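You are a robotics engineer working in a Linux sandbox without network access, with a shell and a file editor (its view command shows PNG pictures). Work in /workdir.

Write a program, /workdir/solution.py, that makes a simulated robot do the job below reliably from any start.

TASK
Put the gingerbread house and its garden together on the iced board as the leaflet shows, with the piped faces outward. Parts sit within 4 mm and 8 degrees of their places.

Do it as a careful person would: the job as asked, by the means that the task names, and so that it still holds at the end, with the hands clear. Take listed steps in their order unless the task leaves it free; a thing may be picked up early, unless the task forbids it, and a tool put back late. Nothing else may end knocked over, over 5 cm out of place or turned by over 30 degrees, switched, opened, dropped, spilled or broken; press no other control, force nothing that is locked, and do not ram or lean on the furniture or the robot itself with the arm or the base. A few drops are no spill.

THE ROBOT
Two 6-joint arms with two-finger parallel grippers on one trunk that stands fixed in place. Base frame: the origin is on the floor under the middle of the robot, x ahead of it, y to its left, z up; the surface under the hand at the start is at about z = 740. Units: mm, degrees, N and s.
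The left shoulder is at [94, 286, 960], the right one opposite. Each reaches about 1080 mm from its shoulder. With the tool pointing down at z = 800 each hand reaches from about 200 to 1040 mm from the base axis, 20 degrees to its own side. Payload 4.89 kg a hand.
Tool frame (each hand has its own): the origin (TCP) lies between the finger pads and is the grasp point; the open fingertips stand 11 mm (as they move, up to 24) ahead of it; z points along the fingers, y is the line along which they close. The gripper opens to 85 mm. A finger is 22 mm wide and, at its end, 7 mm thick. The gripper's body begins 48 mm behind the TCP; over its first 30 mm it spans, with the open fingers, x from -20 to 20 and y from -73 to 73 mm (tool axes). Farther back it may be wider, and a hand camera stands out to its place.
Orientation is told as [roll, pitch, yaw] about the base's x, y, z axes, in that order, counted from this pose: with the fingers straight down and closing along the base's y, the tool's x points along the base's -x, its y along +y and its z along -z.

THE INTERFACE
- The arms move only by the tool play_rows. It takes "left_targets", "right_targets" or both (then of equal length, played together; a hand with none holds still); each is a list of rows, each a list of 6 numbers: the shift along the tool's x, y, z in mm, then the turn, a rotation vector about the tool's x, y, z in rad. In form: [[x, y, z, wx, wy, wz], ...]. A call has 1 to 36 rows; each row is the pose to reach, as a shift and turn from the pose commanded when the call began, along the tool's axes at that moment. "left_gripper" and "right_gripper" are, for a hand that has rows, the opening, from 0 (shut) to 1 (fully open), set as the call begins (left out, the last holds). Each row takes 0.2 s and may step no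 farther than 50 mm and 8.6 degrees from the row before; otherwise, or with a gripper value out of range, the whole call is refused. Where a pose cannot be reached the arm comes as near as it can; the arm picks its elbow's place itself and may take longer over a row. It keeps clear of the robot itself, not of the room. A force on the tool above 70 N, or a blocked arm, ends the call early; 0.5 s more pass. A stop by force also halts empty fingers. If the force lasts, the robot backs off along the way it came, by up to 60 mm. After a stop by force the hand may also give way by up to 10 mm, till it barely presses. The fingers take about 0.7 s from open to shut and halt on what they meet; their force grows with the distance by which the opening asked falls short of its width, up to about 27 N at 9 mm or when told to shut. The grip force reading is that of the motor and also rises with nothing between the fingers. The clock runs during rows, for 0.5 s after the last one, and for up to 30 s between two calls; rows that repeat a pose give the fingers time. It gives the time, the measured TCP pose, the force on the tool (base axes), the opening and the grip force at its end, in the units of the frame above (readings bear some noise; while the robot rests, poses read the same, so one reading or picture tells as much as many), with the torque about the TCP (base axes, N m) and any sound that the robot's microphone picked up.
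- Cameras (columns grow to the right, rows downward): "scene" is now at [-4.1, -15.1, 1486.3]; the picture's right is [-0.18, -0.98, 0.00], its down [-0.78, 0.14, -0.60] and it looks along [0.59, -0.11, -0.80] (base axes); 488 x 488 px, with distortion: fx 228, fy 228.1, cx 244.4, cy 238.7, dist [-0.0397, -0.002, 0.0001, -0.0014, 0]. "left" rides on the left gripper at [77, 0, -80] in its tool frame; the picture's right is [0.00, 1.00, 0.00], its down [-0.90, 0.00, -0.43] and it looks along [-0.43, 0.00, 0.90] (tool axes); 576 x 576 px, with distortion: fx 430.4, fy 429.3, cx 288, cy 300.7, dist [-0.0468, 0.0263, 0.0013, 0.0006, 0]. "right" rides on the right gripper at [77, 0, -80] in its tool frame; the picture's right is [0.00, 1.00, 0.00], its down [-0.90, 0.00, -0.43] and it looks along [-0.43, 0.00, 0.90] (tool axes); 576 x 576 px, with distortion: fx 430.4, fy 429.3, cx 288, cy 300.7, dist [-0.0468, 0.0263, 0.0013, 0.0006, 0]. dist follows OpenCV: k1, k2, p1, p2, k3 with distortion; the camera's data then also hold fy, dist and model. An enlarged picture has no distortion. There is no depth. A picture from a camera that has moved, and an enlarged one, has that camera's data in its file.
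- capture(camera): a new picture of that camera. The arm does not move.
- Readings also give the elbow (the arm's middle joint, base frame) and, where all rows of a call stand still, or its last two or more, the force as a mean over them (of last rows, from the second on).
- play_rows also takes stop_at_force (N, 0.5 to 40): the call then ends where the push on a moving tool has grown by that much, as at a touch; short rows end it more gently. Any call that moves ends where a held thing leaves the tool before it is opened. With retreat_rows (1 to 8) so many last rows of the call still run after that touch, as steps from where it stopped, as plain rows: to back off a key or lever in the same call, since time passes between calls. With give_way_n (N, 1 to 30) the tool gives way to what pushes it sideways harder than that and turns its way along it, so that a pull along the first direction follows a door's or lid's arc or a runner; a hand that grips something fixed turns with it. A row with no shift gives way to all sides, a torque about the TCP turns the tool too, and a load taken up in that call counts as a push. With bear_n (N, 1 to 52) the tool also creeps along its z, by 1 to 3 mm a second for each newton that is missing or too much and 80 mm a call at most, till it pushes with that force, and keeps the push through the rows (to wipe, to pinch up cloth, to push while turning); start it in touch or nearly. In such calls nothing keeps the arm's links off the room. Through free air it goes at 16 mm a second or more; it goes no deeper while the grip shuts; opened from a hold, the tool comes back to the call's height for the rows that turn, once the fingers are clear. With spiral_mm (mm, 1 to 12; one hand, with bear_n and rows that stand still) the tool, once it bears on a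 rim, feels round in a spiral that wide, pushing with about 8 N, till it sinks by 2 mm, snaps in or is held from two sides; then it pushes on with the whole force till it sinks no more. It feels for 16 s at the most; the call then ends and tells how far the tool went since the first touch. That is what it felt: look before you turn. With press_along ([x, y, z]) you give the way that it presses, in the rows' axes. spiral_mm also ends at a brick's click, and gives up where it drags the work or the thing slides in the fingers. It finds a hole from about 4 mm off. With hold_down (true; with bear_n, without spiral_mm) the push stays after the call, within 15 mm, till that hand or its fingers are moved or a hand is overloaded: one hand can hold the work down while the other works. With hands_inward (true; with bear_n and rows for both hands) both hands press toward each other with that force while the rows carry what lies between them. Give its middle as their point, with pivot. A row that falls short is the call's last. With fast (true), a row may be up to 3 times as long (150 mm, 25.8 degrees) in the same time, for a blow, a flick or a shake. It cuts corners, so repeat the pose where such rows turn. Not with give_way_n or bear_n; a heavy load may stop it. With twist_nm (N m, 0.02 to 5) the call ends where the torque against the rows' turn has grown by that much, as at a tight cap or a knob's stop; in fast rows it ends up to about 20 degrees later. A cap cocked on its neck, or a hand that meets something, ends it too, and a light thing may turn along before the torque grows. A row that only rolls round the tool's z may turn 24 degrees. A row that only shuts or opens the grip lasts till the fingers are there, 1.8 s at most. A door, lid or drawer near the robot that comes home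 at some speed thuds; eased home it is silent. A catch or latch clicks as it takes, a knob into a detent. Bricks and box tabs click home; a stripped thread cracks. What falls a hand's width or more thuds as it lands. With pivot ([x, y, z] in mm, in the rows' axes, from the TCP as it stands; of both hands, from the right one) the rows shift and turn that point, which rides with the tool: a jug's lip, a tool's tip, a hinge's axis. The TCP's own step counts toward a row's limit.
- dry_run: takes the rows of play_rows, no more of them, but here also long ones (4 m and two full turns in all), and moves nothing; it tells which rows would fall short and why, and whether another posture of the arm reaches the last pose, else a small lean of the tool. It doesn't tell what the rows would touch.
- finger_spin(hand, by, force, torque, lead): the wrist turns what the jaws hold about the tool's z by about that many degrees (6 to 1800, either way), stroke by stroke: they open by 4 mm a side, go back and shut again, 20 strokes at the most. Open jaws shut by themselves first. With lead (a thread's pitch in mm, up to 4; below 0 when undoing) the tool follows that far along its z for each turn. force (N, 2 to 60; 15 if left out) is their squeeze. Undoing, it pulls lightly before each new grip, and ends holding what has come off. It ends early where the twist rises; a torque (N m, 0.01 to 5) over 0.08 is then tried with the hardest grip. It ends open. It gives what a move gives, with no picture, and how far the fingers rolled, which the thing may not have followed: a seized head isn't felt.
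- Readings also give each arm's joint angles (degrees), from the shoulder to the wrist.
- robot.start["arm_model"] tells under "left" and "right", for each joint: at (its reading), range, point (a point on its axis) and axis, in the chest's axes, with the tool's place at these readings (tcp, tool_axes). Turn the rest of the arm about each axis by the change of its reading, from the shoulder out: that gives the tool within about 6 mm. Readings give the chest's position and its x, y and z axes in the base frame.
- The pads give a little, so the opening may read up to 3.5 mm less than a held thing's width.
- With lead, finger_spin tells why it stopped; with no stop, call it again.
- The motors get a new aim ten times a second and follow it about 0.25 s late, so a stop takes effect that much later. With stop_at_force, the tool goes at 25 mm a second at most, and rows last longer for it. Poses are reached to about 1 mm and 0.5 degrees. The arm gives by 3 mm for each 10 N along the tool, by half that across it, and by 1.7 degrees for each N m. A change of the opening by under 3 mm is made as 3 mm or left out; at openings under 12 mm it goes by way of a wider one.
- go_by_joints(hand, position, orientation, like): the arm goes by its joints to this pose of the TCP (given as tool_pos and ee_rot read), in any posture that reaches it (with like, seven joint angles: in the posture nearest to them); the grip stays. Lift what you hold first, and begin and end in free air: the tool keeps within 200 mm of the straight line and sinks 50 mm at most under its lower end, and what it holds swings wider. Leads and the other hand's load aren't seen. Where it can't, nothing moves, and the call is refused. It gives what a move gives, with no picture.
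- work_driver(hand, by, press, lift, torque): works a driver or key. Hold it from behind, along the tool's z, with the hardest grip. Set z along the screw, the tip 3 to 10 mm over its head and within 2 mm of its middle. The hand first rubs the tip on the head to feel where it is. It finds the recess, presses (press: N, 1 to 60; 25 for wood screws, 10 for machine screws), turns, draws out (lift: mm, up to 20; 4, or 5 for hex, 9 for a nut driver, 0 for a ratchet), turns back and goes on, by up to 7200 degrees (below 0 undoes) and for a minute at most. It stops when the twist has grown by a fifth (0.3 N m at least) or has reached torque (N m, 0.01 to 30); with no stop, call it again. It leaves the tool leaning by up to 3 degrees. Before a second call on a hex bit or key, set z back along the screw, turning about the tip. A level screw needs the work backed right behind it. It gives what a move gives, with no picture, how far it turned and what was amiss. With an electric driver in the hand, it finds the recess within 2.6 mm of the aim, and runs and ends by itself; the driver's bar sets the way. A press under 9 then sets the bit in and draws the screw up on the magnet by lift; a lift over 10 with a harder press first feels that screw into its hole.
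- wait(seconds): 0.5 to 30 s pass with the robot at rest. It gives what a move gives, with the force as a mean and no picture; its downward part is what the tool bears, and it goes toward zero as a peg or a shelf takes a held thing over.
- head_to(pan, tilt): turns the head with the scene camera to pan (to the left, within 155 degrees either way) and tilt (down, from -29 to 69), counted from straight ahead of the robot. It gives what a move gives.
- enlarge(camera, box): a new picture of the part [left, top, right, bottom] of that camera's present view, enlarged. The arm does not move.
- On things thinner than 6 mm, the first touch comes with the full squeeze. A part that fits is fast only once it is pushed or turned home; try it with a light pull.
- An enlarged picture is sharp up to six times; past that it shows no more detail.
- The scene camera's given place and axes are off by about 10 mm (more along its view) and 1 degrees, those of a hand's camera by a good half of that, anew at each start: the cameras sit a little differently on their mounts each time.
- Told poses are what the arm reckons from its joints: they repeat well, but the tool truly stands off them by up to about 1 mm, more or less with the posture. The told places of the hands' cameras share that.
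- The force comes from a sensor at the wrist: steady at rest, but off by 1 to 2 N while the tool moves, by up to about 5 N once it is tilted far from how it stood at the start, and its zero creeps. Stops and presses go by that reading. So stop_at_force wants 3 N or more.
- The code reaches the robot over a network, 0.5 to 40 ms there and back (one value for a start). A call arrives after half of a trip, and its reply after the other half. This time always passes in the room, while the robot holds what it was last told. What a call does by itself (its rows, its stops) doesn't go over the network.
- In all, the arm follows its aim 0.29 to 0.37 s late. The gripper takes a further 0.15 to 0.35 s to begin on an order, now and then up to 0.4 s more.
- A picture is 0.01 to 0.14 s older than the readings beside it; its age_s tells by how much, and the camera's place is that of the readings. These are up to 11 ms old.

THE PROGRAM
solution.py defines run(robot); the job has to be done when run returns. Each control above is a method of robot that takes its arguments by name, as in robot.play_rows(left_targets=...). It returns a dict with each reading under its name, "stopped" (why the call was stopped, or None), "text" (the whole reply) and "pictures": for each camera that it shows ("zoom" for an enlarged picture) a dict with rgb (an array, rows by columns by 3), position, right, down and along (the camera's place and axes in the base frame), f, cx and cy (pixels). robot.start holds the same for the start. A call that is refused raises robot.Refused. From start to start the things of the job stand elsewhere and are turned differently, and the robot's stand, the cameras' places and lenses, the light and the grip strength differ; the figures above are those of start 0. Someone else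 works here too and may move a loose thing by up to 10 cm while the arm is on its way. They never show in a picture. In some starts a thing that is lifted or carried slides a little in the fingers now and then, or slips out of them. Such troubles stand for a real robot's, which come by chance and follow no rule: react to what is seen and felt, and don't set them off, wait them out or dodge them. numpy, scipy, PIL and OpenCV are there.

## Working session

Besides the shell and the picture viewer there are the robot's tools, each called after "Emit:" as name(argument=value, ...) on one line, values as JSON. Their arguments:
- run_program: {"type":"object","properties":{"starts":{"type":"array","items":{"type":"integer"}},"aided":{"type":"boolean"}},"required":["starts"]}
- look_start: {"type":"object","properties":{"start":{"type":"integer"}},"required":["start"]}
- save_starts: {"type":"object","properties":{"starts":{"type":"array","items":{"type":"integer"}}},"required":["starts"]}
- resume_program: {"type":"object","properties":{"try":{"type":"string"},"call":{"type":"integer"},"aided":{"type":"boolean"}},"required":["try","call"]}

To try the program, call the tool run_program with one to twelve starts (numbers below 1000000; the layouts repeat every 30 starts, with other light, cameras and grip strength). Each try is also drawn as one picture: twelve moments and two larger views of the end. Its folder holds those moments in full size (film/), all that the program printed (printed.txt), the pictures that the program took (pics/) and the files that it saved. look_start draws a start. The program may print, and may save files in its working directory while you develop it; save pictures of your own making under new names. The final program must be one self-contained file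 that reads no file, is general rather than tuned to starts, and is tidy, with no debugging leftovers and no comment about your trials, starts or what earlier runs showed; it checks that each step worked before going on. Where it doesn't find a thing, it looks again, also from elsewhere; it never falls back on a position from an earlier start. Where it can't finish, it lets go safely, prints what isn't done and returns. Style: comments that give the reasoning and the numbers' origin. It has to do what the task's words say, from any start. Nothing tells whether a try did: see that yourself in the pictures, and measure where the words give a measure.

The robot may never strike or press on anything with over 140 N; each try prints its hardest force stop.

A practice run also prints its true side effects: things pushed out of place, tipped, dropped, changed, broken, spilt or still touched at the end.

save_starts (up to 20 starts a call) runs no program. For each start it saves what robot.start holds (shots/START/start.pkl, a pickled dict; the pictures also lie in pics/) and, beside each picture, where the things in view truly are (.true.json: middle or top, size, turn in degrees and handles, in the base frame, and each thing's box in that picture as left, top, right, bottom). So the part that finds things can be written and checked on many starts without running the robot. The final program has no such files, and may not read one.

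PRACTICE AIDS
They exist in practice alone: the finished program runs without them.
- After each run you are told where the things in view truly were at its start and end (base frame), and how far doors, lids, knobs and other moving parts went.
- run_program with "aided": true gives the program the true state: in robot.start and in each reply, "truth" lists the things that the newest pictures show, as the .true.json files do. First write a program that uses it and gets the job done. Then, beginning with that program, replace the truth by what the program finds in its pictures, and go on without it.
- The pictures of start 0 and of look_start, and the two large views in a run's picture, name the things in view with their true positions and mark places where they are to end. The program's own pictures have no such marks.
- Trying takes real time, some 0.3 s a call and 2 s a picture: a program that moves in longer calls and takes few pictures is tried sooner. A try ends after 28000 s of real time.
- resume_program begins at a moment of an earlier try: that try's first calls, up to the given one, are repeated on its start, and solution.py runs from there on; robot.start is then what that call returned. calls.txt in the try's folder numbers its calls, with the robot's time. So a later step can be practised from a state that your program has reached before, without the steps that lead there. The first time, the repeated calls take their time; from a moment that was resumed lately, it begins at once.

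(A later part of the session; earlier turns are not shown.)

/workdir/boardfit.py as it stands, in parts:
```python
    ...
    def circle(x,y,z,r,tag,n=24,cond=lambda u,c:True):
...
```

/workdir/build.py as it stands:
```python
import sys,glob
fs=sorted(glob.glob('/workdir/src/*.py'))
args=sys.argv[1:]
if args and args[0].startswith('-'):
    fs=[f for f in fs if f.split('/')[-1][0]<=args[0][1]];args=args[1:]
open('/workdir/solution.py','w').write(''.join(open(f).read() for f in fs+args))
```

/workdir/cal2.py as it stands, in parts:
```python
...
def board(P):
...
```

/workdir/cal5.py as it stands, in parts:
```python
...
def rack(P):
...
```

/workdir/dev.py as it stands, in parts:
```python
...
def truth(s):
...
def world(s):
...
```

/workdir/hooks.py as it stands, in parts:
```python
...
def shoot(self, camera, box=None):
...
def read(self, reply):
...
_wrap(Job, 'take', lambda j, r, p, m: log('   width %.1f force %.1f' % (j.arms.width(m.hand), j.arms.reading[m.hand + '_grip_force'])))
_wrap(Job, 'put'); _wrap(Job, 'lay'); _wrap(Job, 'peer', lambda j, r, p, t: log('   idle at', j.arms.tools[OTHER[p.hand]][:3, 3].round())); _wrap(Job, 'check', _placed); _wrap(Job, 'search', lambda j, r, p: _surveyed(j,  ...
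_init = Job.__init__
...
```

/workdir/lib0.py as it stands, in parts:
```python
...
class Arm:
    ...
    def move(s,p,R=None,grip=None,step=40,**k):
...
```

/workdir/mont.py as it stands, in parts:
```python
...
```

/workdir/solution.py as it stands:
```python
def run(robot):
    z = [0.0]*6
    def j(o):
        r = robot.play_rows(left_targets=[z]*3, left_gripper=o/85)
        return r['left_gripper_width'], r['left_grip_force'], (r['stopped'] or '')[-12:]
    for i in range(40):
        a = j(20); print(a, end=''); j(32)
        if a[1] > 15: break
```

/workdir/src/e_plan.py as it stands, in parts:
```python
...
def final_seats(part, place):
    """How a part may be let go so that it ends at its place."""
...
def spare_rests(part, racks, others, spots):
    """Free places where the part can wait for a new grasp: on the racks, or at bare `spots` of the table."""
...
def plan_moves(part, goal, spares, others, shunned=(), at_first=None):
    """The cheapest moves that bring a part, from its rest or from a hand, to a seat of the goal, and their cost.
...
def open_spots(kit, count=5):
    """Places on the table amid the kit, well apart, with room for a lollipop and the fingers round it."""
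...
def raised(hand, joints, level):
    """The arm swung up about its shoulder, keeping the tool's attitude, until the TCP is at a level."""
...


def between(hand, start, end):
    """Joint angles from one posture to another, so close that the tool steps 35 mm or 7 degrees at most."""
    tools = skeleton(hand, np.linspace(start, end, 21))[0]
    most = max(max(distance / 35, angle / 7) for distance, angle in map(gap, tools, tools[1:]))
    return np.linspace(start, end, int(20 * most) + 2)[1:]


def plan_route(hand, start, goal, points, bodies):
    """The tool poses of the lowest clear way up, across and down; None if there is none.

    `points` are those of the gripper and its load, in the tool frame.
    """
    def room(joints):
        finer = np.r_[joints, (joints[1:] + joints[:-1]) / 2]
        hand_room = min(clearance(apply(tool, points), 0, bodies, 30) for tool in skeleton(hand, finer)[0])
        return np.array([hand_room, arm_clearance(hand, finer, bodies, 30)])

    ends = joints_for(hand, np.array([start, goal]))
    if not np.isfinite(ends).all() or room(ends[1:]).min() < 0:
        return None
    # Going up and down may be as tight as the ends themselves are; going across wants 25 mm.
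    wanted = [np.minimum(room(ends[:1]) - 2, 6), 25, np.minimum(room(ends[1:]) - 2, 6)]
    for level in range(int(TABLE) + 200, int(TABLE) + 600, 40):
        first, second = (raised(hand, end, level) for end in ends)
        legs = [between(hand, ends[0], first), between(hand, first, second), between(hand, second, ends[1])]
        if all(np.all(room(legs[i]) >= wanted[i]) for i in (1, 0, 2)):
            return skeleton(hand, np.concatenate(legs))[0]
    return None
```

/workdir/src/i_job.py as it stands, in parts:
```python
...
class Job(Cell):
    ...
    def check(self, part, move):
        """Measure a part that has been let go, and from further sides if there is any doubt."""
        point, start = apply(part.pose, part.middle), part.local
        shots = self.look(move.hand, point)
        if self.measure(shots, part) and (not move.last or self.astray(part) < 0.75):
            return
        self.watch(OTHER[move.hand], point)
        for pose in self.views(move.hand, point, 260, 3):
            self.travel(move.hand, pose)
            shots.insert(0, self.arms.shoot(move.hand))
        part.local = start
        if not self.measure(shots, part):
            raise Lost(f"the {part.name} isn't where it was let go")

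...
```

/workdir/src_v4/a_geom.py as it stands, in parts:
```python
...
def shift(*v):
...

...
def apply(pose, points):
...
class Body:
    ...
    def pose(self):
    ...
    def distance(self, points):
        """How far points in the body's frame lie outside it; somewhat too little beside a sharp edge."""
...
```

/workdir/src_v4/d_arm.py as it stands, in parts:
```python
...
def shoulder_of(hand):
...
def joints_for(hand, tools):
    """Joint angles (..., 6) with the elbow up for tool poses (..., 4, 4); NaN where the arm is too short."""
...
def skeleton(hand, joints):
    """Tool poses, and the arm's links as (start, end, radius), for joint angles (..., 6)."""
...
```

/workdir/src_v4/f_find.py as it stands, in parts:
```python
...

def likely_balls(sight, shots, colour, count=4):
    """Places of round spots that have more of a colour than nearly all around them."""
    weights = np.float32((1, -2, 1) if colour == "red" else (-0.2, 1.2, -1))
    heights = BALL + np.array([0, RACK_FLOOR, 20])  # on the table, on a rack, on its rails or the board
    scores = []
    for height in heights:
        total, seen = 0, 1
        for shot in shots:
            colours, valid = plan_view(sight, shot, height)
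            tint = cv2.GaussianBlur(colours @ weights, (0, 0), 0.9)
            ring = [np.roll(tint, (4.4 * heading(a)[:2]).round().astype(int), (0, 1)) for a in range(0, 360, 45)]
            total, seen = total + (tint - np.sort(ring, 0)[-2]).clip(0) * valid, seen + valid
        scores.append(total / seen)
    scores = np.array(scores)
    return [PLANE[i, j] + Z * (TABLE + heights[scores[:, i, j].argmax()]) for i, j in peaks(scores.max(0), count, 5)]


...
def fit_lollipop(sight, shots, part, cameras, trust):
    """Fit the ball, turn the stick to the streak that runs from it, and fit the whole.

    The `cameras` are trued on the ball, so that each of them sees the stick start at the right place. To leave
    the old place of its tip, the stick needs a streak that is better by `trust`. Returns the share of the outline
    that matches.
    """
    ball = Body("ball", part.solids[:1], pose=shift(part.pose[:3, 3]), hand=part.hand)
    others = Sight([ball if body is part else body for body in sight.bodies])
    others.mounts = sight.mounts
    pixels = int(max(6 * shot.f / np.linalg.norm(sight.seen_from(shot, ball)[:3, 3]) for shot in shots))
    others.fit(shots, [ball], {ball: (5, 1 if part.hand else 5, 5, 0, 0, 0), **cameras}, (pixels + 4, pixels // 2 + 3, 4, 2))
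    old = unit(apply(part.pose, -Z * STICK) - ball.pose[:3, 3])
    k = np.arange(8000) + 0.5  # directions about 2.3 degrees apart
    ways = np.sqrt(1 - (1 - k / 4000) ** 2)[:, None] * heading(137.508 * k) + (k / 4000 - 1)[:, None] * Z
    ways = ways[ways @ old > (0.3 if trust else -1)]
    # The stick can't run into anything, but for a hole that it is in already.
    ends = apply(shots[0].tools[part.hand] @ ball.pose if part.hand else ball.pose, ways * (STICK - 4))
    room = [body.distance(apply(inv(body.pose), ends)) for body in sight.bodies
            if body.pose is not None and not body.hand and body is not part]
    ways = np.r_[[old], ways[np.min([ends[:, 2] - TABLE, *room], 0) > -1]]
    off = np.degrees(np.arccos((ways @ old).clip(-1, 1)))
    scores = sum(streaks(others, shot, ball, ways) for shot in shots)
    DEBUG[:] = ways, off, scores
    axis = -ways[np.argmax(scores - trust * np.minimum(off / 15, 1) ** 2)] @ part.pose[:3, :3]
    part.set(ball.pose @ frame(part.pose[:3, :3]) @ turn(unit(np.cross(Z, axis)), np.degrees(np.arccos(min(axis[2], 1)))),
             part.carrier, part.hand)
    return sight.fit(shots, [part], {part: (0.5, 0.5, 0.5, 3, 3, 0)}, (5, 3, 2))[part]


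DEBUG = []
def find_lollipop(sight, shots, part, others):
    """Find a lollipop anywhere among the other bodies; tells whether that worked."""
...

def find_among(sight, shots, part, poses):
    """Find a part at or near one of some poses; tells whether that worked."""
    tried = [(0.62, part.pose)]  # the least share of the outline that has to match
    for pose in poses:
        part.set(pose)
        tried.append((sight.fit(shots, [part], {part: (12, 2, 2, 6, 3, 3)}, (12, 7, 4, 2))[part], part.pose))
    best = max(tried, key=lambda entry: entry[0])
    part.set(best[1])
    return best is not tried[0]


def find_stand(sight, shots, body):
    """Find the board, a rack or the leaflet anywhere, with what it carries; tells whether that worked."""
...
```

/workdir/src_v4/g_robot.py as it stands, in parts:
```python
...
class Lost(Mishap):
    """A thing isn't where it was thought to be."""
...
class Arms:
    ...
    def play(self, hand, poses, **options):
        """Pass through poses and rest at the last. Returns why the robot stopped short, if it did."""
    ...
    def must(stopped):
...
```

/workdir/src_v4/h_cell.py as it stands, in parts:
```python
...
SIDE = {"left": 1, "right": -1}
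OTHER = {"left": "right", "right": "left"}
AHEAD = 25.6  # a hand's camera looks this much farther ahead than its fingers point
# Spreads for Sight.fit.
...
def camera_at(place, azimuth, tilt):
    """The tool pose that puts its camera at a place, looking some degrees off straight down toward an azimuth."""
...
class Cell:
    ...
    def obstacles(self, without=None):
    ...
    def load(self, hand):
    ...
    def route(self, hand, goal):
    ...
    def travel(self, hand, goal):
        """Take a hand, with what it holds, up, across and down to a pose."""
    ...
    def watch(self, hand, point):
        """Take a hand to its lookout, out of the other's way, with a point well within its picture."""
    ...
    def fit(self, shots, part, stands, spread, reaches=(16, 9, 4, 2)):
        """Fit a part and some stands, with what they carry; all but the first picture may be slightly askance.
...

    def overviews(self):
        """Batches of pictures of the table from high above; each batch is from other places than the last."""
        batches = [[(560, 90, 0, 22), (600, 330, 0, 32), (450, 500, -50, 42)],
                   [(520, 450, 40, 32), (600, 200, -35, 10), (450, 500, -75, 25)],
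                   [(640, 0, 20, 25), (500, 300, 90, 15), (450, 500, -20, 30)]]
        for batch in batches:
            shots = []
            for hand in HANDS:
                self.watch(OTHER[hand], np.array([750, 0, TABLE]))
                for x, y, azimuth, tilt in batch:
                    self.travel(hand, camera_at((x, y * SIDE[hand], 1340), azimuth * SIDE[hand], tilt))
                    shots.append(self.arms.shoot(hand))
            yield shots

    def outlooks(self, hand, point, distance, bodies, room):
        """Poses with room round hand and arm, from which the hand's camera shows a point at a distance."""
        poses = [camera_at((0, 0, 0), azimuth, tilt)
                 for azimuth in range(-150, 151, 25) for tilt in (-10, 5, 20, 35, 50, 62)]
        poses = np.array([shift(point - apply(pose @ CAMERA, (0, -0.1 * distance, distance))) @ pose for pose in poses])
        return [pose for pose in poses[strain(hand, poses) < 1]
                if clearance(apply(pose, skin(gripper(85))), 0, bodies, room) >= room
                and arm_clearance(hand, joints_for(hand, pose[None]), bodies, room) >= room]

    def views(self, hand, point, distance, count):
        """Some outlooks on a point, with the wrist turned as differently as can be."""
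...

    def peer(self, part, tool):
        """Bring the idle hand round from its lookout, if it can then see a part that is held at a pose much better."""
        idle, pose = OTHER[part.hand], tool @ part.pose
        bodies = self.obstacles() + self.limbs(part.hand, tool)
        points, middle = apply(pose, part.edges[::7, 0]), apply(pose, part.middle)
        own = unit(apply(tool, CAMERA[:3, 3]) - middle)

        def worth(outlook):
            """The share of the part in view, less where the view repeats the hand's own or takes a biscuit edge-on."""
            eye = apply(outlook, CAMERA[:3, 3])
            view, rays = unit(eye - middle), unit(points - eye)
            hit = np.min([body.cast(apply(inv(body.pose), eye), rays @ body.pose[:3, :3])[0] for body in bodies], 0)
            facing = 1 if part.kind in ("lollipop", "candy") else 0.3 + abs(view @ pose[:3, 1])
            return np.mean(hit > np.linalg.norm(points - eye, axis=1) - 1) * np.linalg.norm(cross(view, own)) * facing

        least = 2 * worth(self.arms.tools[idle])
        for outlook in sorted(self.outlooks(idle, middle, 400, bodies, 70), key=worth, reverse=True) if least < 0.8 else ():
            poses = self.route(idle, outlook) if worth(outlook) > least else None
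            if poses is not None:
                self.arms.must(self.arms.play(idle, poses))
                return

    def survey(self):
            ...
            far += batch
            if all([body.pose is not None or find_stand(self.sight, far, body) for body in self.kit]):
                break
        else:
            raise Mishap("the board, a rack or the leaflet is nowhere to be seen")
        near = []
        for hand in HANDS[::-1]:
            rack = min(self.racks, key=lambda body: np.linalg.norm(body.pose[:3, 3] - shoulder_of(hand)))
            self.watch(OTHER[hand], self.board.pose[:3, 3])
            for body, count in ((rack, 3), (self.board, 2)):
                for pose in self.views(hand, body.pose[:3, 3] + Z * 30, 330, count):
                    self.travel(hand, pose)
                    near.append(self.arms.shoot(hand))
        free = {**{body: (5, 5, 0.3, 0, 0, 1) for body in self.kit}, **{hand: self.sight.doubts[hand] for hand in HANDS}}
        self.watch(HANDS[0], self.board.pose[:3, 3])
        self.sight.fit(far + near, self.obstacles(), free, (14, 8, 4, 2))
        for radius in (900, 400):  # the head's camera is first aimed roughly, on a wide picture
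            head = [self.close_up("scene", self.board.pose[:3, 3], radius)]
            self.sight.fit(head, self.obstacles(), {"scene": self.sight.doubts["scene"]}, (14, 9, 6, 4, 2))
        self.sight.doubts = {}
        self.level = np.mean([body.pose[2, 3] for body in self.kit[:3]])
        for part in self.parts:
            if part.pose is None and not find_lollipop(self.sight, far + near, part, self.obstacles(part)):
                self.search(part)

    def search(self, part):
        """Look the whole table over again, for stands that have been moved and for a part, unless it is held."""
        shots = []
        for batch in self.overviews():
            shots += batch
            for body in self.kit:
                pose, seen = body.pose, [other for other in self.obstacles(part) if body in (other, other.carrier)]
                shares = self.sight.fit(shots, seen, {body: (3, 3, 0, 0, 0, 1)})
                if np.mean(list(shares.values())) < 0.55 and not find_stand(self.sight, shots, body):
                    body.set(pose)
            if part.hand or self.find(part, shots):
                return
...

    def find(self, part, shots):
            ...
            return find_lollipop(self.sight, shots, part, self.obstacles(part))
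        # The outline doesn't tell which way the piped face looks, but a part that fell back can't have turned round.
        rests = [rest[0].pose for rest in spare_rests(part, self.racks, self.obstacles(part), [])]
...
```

```bash
cd /workdir && cat > t.py <<'E'
from dev import *
for s in map(int,sys.argv[1:]):
    out=[]
    for d in (0,1.5,3,4):
        K,P=world(s);spots=open_spots(K)
        for p in P[:9]: p.set(K[0].pose@shift(0,-d*(p.kind in('roof','candy')),0)@p.place)
        p=P[9];others=[b for b in K+P if b is not p and b.pose is not None]
        c,mv=plan_moves(p,final_seats(p,K[0].pose@p.place),spare_rests(p,K[1:3],others,spots),others);out.append('%.0f/%d'%(c,len(mv)))
    print(s,out,flush=True)
E
export OMP_NUM_THREADS=1 OPENBLAS_NUM_THREADS=1; (python3 t.py 9 19 21 1 2 4 5 7 > o1.txt & python3 t.py 27 13 28 6 17 22 25 26 > o2.txt; wait); cat o1.txt o2.txt
```

```text
9 ['12/1', '13/1', '14/1', '18/1']
19 ['16/1', '21/2', '23/2', '26/2']
21 ['17/1', '18/1', '20/1', '21/1']
1 ['11/1', '12/1', '13/1', '17/1']
2 ['11/1', '12/1', '13/1', '17/1']
4 ['11/1', '11/1', '13/1', '17/1']
5 ['10/1', '10/1', '13/1', '17/1']
7 ['10/1', '11/1', '13/1', '17/1']
27 ['14/1', '14/1', '16/1', '19/1']
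13 ['12/1', '17/1', '21/1', 'inf/0']
28 ['11/1', '12/1', '13/1', '17/1']
6 ['11/1', '11/1', '13/1', '17/1']
17 ['11/1', '11/1', '13/1', '17/1']
22 ['11/1', '11/1', '13/1', '17/1']
25 ['11/1', '11/1', '13/1', '17/1']
26 ['11/1', '11/1', '13/1', '17/1']
```

```bash
cd /workdir && grep -h MISHAP runs/0{19,2}*/log.txt | sed -E 's/MISHAP call [0-9]+ //; s/(red|yellow) //; s/row [0-9]+//' | cut -c1-110 | sort | uniq -c | sort -rn; grep -l "no clear way" runs/*/log.txt
```

```text
      7 the right wall isn't where it was
      6 the lollipop isn't where it was
      6 the lollipop has slid in the fingers
      6 the fence or its seat isn't where it should be
      5 the lollipop can't be brought to its place
      5 the fingers didn't get the lollipop
      4 the lollipop doesn't go into its seat
      4 the fence isn't where it was
      4 the fence can't be brought to its place
      3 the arm stopped: stopped in  (right hand): the held thing left the tool; the commanded pose is now the measuon
      2 the short tree or its seat isn't where it should be
      2 the right hand has no clear way
      2 the lollipop has slipped out
      2 the fingers met something on their way to the lollipop
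      2 the fingers didn't get the fence
      2 the fence isn't where it was let go
      1 the right wall or its seat isn't where it should be
      1 the right wall can't be brought to its place
      1 the right hand holds nothing of the expected width
      1 the lollipop or its seat isn't where it should be
      1 the lollipop isn't where it was let go
      1 the left roof or its seat isn't where it should be
      1 the left hand holds nothing of the expected width
      1 the left hand has no clear way
      1 the fence has slipped out
      1 the fence has slid in the fingers
runs/022_start19/log.txt
runs/022_start4/log.txt
runs/023_start11/log.txt
```

```bash
cd /workdir && for r in 022_start19 022_start4 023_start11; do echo == $r; grep -B5 -A2 "no clear way" runs/$r/log.txt | cut -c1-170; done
```

```text
== 022_start19
   fit 75 [162, 163, 164] red lollipop [-0.4  0.1 -0.   0.  -1.2  0. ] 0.87;
MISHAP call 461 the red lollipop has slid in the fingers
plan call 463 red lollipop 
   cost inf moves 0
MISHAP call 463 the red lollipop can't be brought to its place
MISHAP call 464 the right hand has no clear way
real 964s
== 022_start4
   fit 81 [150, 151, 152] leaflet [ 0.1 -0.4  0.   0.   0.   0.1] 0.78;
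   fit 82 [150, 151, 152] fence [-1.1  6.6 -3.8 -3.2  4.7 -0.9] 0.36;
   fit 83 [150, 151, 152] fence [ 2.2  7.7 -2.7 -8.9  0.7 -3.5] 0.40;
   fit 84 [150, 151, 152] fence [-0.9 -1.3 -2.1  3.   0.7 -0.1] 0.42;
   fit 85 [150, 151, 152] fence [-1.8 -0.3 -4.   6.9  0.4  0.1] 0.48;
MISHAP call 445 the left hand has no clear way
real 959s
== 023_start11
   jaws 20 -> 21.6, 3.2 N
   fit 79 [171, 172, 173] max 0.00
   fit 80 [171, 172, 173] red lollipop [-0.   0.  -0.1  0.8 -0.1  0. ] 0.62; max 0.00
   width 21.6 force 3.6
put call 471 red lollipop ('right', 'last', 'tilt 37/37')
MISHAP call 471 the right hand has no clear way
plan call 472 red lollipop 
   cost 13.7 moves 2
```

```bash
cd /workdir && cat > ed.py <<'E'
def sub(f,a,b,n=1):
    f='/workdir/src/'+[x for x in __import__('os').listdir('/workdir/src') if x.startswith(f+'_')][0]
    s=open(f).read(); assert s.count(a)>=1,(f,a)
    if n==1: assert s.count(a)==1,(f,a,s.count(a))
    open(f,'w').write(s.replace(a,b))
def cut(f,a,b,new):
    "replace from the start of a up to (not including) b"
    f='/workdir/src/'+[x for x in __import__('os').listdir('/workdir/src') if x.startswith(f+'_')][0]
    s=open(f).read(); assert s.count(a)==1,(a,s.count(a)); i=s.index(a); j=s.index(b,i) if b else len(s)
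    open(f,'w').write(s[:i]+new+s[j:])
E
python3 - <<'E'
import sys; sys.path.insert(0,'/workdir')
from ed import *
cut('e','''    ends = joints_for(hand, np.array([start, goal]))''',None,'''    def climb(pose, level):
        """The way from a pose up to a level; it may be as tight as the pose itself is."""
        foot = joints_for(hand, pose)
        wanted = np.minimum(room(foot[None]) - 2, 6)
        for away in (0 * Z, 60 * Z, -60 * pose[:3, 2]):  # it swings at once, or first goes straight up, or backs off
            knee = joints_for(hand, shift(away) @ pose)
            if np.isfinite(knee).all():
                leg = np.r_[[foot], between(hand, foot, knee), between(hand, knee, raised(hand, knee, level))]
                if np.all(room(leg) >= wanted):
                    return leg
        return None

    ends = joints_for(hand, np.array([start, goal]))
    if not np.isfinite(ends).all() or room(ends[1:]).min() < 0:
        return None
    for level in range(int(TABLE) + 200, int(TABLE) + 600, 40):
        up, down = climb(start, level), climb(goal, level)
        if up is not None and down is not None:
            across = between(hand, up[-1], down[-1])
            if np.all(room(across) >= 25):
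                return skeleton(hand, np.r_[up[1:], across[:-1], down[::-1]])[0]
    return None
''')
sub('e','''    """Joint angles from one posture to another, so close that the tool steps 35 mm or 7 degrees at most."""''','''    """Joint angles after one posture up to another, so close that the tool steps 35 mm or 7 degrees at most."""''')
sub('e','''    return np.linspace(start, end, int(20 * most) + 2)[1:]''','''    return np.linspace(start, end, int(20 * most + 0.999) + 1)[1:]''')
sub('e','''            across = between(hand, up[-1], down[-1])
            if np.all(room(across) >= 25):
                return skeleton(hand, np.r_[up[1:], across[:-1], down[::-1]])[0]''','''            across = np.r_[up[-1:], between(hand, up[-1], down[-1])]
            if np.all(room(across) >= 25):
                return skeleton(hand, np.r_[up[1:], across[1:-1], down[::-1]])[0]''')
cut('f','''DEBUG = []
def find_lollipop''','def find_among','')
sub('f','''    DEBUG[:] = ways, off, scores
''','')
cut('h','''    def overviews(self):''','''    def outlooks(''','''    def tour(self, hand, poses, point):
        """Pictures from those of some poses to which there is a way, while the other hand watches a point."""
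        self.watch(OTHER[hand], point)
        shots = []
        for pose in poses:
            way = self.route(hand, pose)
            if way is not None:
                self.arms.must(self.arms.play(hand, way))
                shots.append(self.arms.shoot(hand))
        return shots

    def overviews(self):
        """Batches of pictures of the table from high above; each batch is from other places than the last."""
        batches = [[(560, 90, 0, 22), (600, 330, 0, 32), (450, 500, -50, 42)],
                   [(520, 450, 40, 32), (600, 200, -35, 10), (450, 500, -75, 25)],
                   [(640, 0, 20, 25), (500, 300, 90, 15), (450, 500, -20, 30)]]
        for batch in batches:
            poses = {hand: [camera_at((x, y * SIDE[hand], 1340), azimuth * SIDE[hand], tilt)
                            for x, y, azimuth, tilt in batch] for hand in HANDS}
            yield [shot for hand in HANDS for shot in self.tour(hand, poses[hand], AMID)]

''')
sub('h','''AHEAD = 25.6 ''','''AMID = np.array([750, 0, TABLE])  # the middle of what the hands reach
AHEAD = 25.6 ''')
sub('i','np.array([750, 0, TABLE])','AMID')
sub('h','''    def peer(self''','''    def circle(self, point):
        """Pictures of a place from near by, from three sides."""
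        hands = [hand for hand in HANDS if not self.load(hand)]
        hand = min(hands, key=lambda hand: np.linalg.norm(point - shoulder_of(hand)))
        return self.tour(hand, self.views(hand, point, 280, 3), point)

    def peer(self''')
cut('h','''            self.watch(OTHER[hand], self.board.pose[:3, 3])
            for body, count''','''        free = {**{body: (5, 5, 0.3''','''            for body, count in ((rack, 3), (self.board, 2)):
                near += self.tour(hand, self.views(hand, body.pose[:3, 3] + Z * 30, 330, count), self.board.pose[:3, 3])
''')
sub('h','''            if part.pose is None and not find_lollipop(self.sight, far + near, part, self.obstacles(part)):
                self.search(part)''','''            if part.pose is None and not self.find(part, far + near):
                self.search(part, self.board.pose[:3, 3])''')
cut('h','''    def search(self, part):''','''        # The outline doesn't tell which way''','''    def search(self, part, point):
        """Look the table over again for stands that have been moved, and for a part that was lost near a point."""
        shots = []
        for i, batch in enumerate(self.overviews()):
            shots += batch
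            for body in self.kit:
                pose, seen = body.pose, [other for other in self.obstacles(part) if body in (other, other.carrier)]
                shares = self.sight.fit(shots, seen, {body: (3, 3, 0, 0, 0, 1)})
                if np.mean(list(shares.values())) < 0.55 and not find_stand(self.sight, shots, body):
                    body.set(pose)
            if part.hand or self.find(part, shots):
                return
            shots += self.circle(self.kit[i].pose[:3, 3] if i else np.r_[point[:2], TABLE + FLOOR])
            if self.find(part, shots):
                return
        raise Lost(f"the {part.name} is nowhere to be seen")

    def find_lollipop(self, part, shots):
        for place in likely_balls(self.sight, shots, part.materials[0]):
            part.set(shift(place))
            if fit_lollipop(self.sight, shots, part, {}, 0) > 0.55:
                near = self.circle(part.pose[:3, 3])  # from afar, other round things look much the same
                if near and fit_lollipop(self.sight, near, part, {}, 0) > 0.6:
                    return True
        part.set(None)
        return False

    def find(self, part, shots):
        if part.kind == "lollipop":
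            return self.find_lollipop(part, shots)
''')
sub('i','''        self.watch(OTHER[move.hand], point)
        for pose in self.views(move.hand, point, 260, 3):
            self.travel(move.hand, pose)
            shots.insert(0, self.arms.shoot(move.hand))
        part.local = start''','''        shots = self.tour(move.hand, self.views(move.hand, point, 260, 3), point) + shots
        part.local = start''')
sub('i','''            self.search(part)''','''            self.search(part, self.arms.tools[hand][:3, 3])''')
E
sed -i 's/lambda j, r, p: _surveyed(j, r)/lambda j, r, *a: _surveyed(j, r)/' hooks.py
sed -n '/def search/,$p' src/h_cell.py
```

```text
    def search(self, part, point):
        """Look the table over again for stands that have been moved, and for a part that was lost near a point."""
        shots = []
        for i, batch in enumerate(self.overviews()):
            shots += batch
            for body in self.kit:
                pose, seen = body.pose, [other for other in self.obstacles(part) if body in (other, other.carrier)]
                shares = self.sight.fit(shots, seen, {body: (3, 3, 0, 0, 0, 1)})
                if np.mean(list(shares.values())) < 0.55 and not find_stand(self.sight, shots, body):
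                    body.set(pose)
            if part.hand or self.find(part, shots):
                return
            shots += self.circle(self.kit[i].pose[:3, 3] if i else np.r_[point[:2], TABLE + FLOOR])
            if self.find(part, shots):
                return
        raise Lost(f"the {part.name} is nowhere to be seen")

    def find_lollipop(self, part, shots):
        for place in likely_balls(self.sight, shots, part.materials[0]):
            part.set(shift(place))
            if fit_lollipop(self.sight, shots, part, {}, 0) > 0.55:
                near = self.circle(part.pose[:3, 3])  # from afar, other round things look much the same
                if near and fit_lollipop(self.sight, near, part, {}, 0) > 0.6:
                    return True
        part.set(None)
        return False

    def find(self, part, shots):
        if part.kind == "lollipop":
            return self.find_lollipop(part, shots)
        # The outline doesn't tell which way the piped face looks, but a part that fell back can't have turned round.
        rests = [rest[0].pose for rest in spare_rests(part, self.racks, self.obstacles(part), [])]
        poses = [pose for pose in (*rests, self.board.pose @ part.place) if pose[:, 1] @ part.pose[:, 1] > 0]
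        poses.sort(key=lambda pose: gap(pose, part.pose)[0])
        found = find_among(self.sight, shots, part, [part.pose, *poses[:3]])
        part.set(part.pose, self.stand_under(part.pose))
        return found
```

```bash
cd /workdir && cat > t.py <<'E'
from dev import *
o=[];names={}
for s in range(30):
    K,P=world(s)
    o.append([int(min(b.distance(apply(inv(b.pose),p.pose[None,:3,3]*[1,1,0]+[0,0,745]))[0] for b in K[:3])) if p.pose is not None else -99 for p in P[-2:]])
    for t in truth(s):
        if not any(k in t['name'] for k in('ginger','gable','tree','lolli','candy','iced','leaflet')):
            d=min(b.distance(apply(inv(b.pose),np.array([[*t['centre'][:2],745.]])))[0] for b in K[:3])
            print(s,t['name'],t['centre'],t.get('size'),'d %.0f'%d)
print(o)
E
python3 t.py
```

```text
0 biscuit rack [732.0, -367.0, 751.0] [150.0, 230.0, 22.0] d -5
0 biscuit rack [719.0, 255.0, 752.0] [200.0, 280.0, 25.0] d -5
1 biscuit rack [770.0, -496.0, 751.0] [150.0, 230.0, 22.0] d -5
1 biscuit rack [737.0, 93.0, 752.0] [200.0, 280.0, 25.0] d -5
2 biscuit rack [780.0, -346.0, 751.0] [150.0, 230.0, 22.0] d -5
2 biscuit rack [801.0, 157.0, 752.0] [200.0, 280.0, 25.0] d -5
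3 biscuit rack [748.0, 197.0, 752.0] [200.0, 280.0, 25.0] d -5
4 biscuit rack [729.0, -501.0, 751.0] [150.0, 230.0, 22.0] d -5
4 biscuit rack [790.0, 31.0, 752.0] [200.0, 280.0, 25.0] d -5
5 biscuit rack [730.0, -13.0, 752.0] [200.0, 280.0, 25.0] d -5
6 biscuit rack [816.0, 147.0, 752.0] [200.0, 280.0, 25.0] d -5
7 biscuit rack [785.0, 254.0, 752.0] [200.0, 280.0, 25.0] d -5
7 biscuit rack [800.0, -348.0, 751.0] [150.0, 230.0, 22.0] d -5
8 biscuit rack [778.0, 70.0, 752.0] [200.0, 280.0, 25.0] d -5
8 biscuit rack [767.0, -518.0, 751.0] [150.0, 230.0, 22.0] d -5
9 biscuit rack [833.0, 122.0, 752.0] [200.0, 280.0, 25.0] d -5
10 biscuit rack [533.0, -113.0, 752.0] [200.0, 280.0, 25.0] d -5
11 biscuit rack [804.0, 149.0, 752.0] [200.0, 280.0, 25.0] d -5
11 biscuit rack [836.0, -414.0, 751.0] [150.0, 230.0, 22.0] d -5
12 biscuit rack [733.0, -372.0, 751.0] [150.0, 230.0, 22.0] d -5
12 biscuit rack [739.0, 238.0, 752.0] [200.0, 280.0, 25.0] d -5
13 biscuit rack [848.0, 49.0, 752.0] [200.0, 280.0, 25.0] d -5
14 biscuit rack [749.0, 155.0, 752.0] [200.0, 280.0, 25.0] d -5
15 biscuit rack [752.0, 88.0, 752.0] [200.0, 280.0, 25.0] d -5
16 biscuit rack [784.0, 89.0, 752.0] [200.0, 280.0, 25.0] d -5
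16 biscuit rack [767.0, -453.0, 751.0] [150.0, 230.0, 22.0] d -5
17 biscuit rack [772.0, 172.0, 752.0] [200.0, 280.0, 25.0] d -5
18 biscuit rack [718.0, 108.0, 752.0] [200.0, 280.0, 25.0] d -5
18 biscuit rack [746.0, -495.0, 751.0] [150.0, 230.0, 22.0] d -5
19 biscuit rack [847.0, 148.0, 752.0] [200.0, 280.0, 25.0] d -5
20 biscuit rack [826.0, -466.0, 751.0] [150.0, 230.0, 22.0] d -5
20 biscuit rack [856.0, 114.0, 752.0] [200.0, 280.0, 25.0] d -5
21 biscuit rack [820.0, 215.0, 752.0] [200.0, 280.0, 25.0] d -5
22 biscuit rack [815.0, -502.0, 751.0] [150.0, 230.0, 22.0] d -5
22 biscuit rack [823.0, 92.0, 752.0] [200.0, 280.0, 25.0] d -5
23 biscuit rack [841.0, -515.0, 751.0] [150.0, 230.0, 22.0] d -5
24 biscuit rack [766.0, -392.0, 751.0] [150.0, 230.0, 22.0] d -5
25 biscuit rack [847.0, 138.0, 752.0] [200.0, 280.0, 25.0] d -5
26 biscuit rack [789.0, 122.0, 752.0] [200.0, 280.0, 25.0] d -5
26 biscuit rack [776.0, -470.0, 751.0] [150.0, 230.0, 22.0] d -5
27 biscuit rack [797.0, 214.0, 752.0] [200.0, 280.0, 25.0] d -5
27 biscuit rack [809.0, -325.0, 751.0] [150.0, 230.0, 22.0] d -5
28 biscuit rack [786.0, 52.0, 752.0] [200.0, 280.0, 25.0] d -5
29 biscuit rack [848.0, -355.0, 751.0] [150.0, 230.0, 22.0] d -5
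29 biscuit rack [809.0, 258.0, 752.0] [200.0, 280.0, 25.0] d -5
[[43, 22], [-5, 34], [58, -5], [67, 25], [-5, 40], [82, 35], [52, 39], [15, 29], [33, 33], [-5, -5], [32, 70], [52, 17], [0, 16], [49, 47], [56, 52], [-5, 44], [74, 12], [19, 14], [34, 43], [46, 64], [81, 42], [43, 34], [-99, 17], [64, -5], [15, 33], [24, 63], [-99, -5], [11, 56], [68, 26], [20, 31]]
```

```bash
cd /workdir && python3 - <<'E'
import sys; sys.path.insert(0,'/workdir')
from ed import *
sub('f','''def likely_balls(sight, shots, colour, count=4):
    """Places of round spots that have more of a colour than nearly all around them."""''','''def likely_balls(sight, shots, colour, area, count=4):
    """Places, in an area of the plane, of round spots that have more of a colour than nearly all around them."""''')
sub('f','''        scores.append(total / seen)
''','''        scores.append(total / seen * area)
''')
sub('h','''    def find_lollipop(self, part, shots):
        for place in likely_balls(self.sight, shots, part.materials[0]):''','''    def surroundings(self):
        """The cells of the plane within 200 mm of the board or a rack. What stands farther off is not the kit's."""
        points = PLANE.reshape(-1, 3) + Z * TABLE
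        far = np.min([body.distance(apply(inv(body.pose), points)) for body in self.kit[:3]], 0)
        return far.reshape(PLANE.shape[:2]) < 200

    def find_lollipop(self, part, shots):
        for place in likely_balls(self.sight, shots, part.materials[0], self.surroundings()):''')
E
python3 build.py hooks.py && python3 -c "import ast;ast.parse(open('/workdir/solution.py').read())" && python3 -m pyflakes solution.py 2>/dev/null | head
```

```text
(no output)
```

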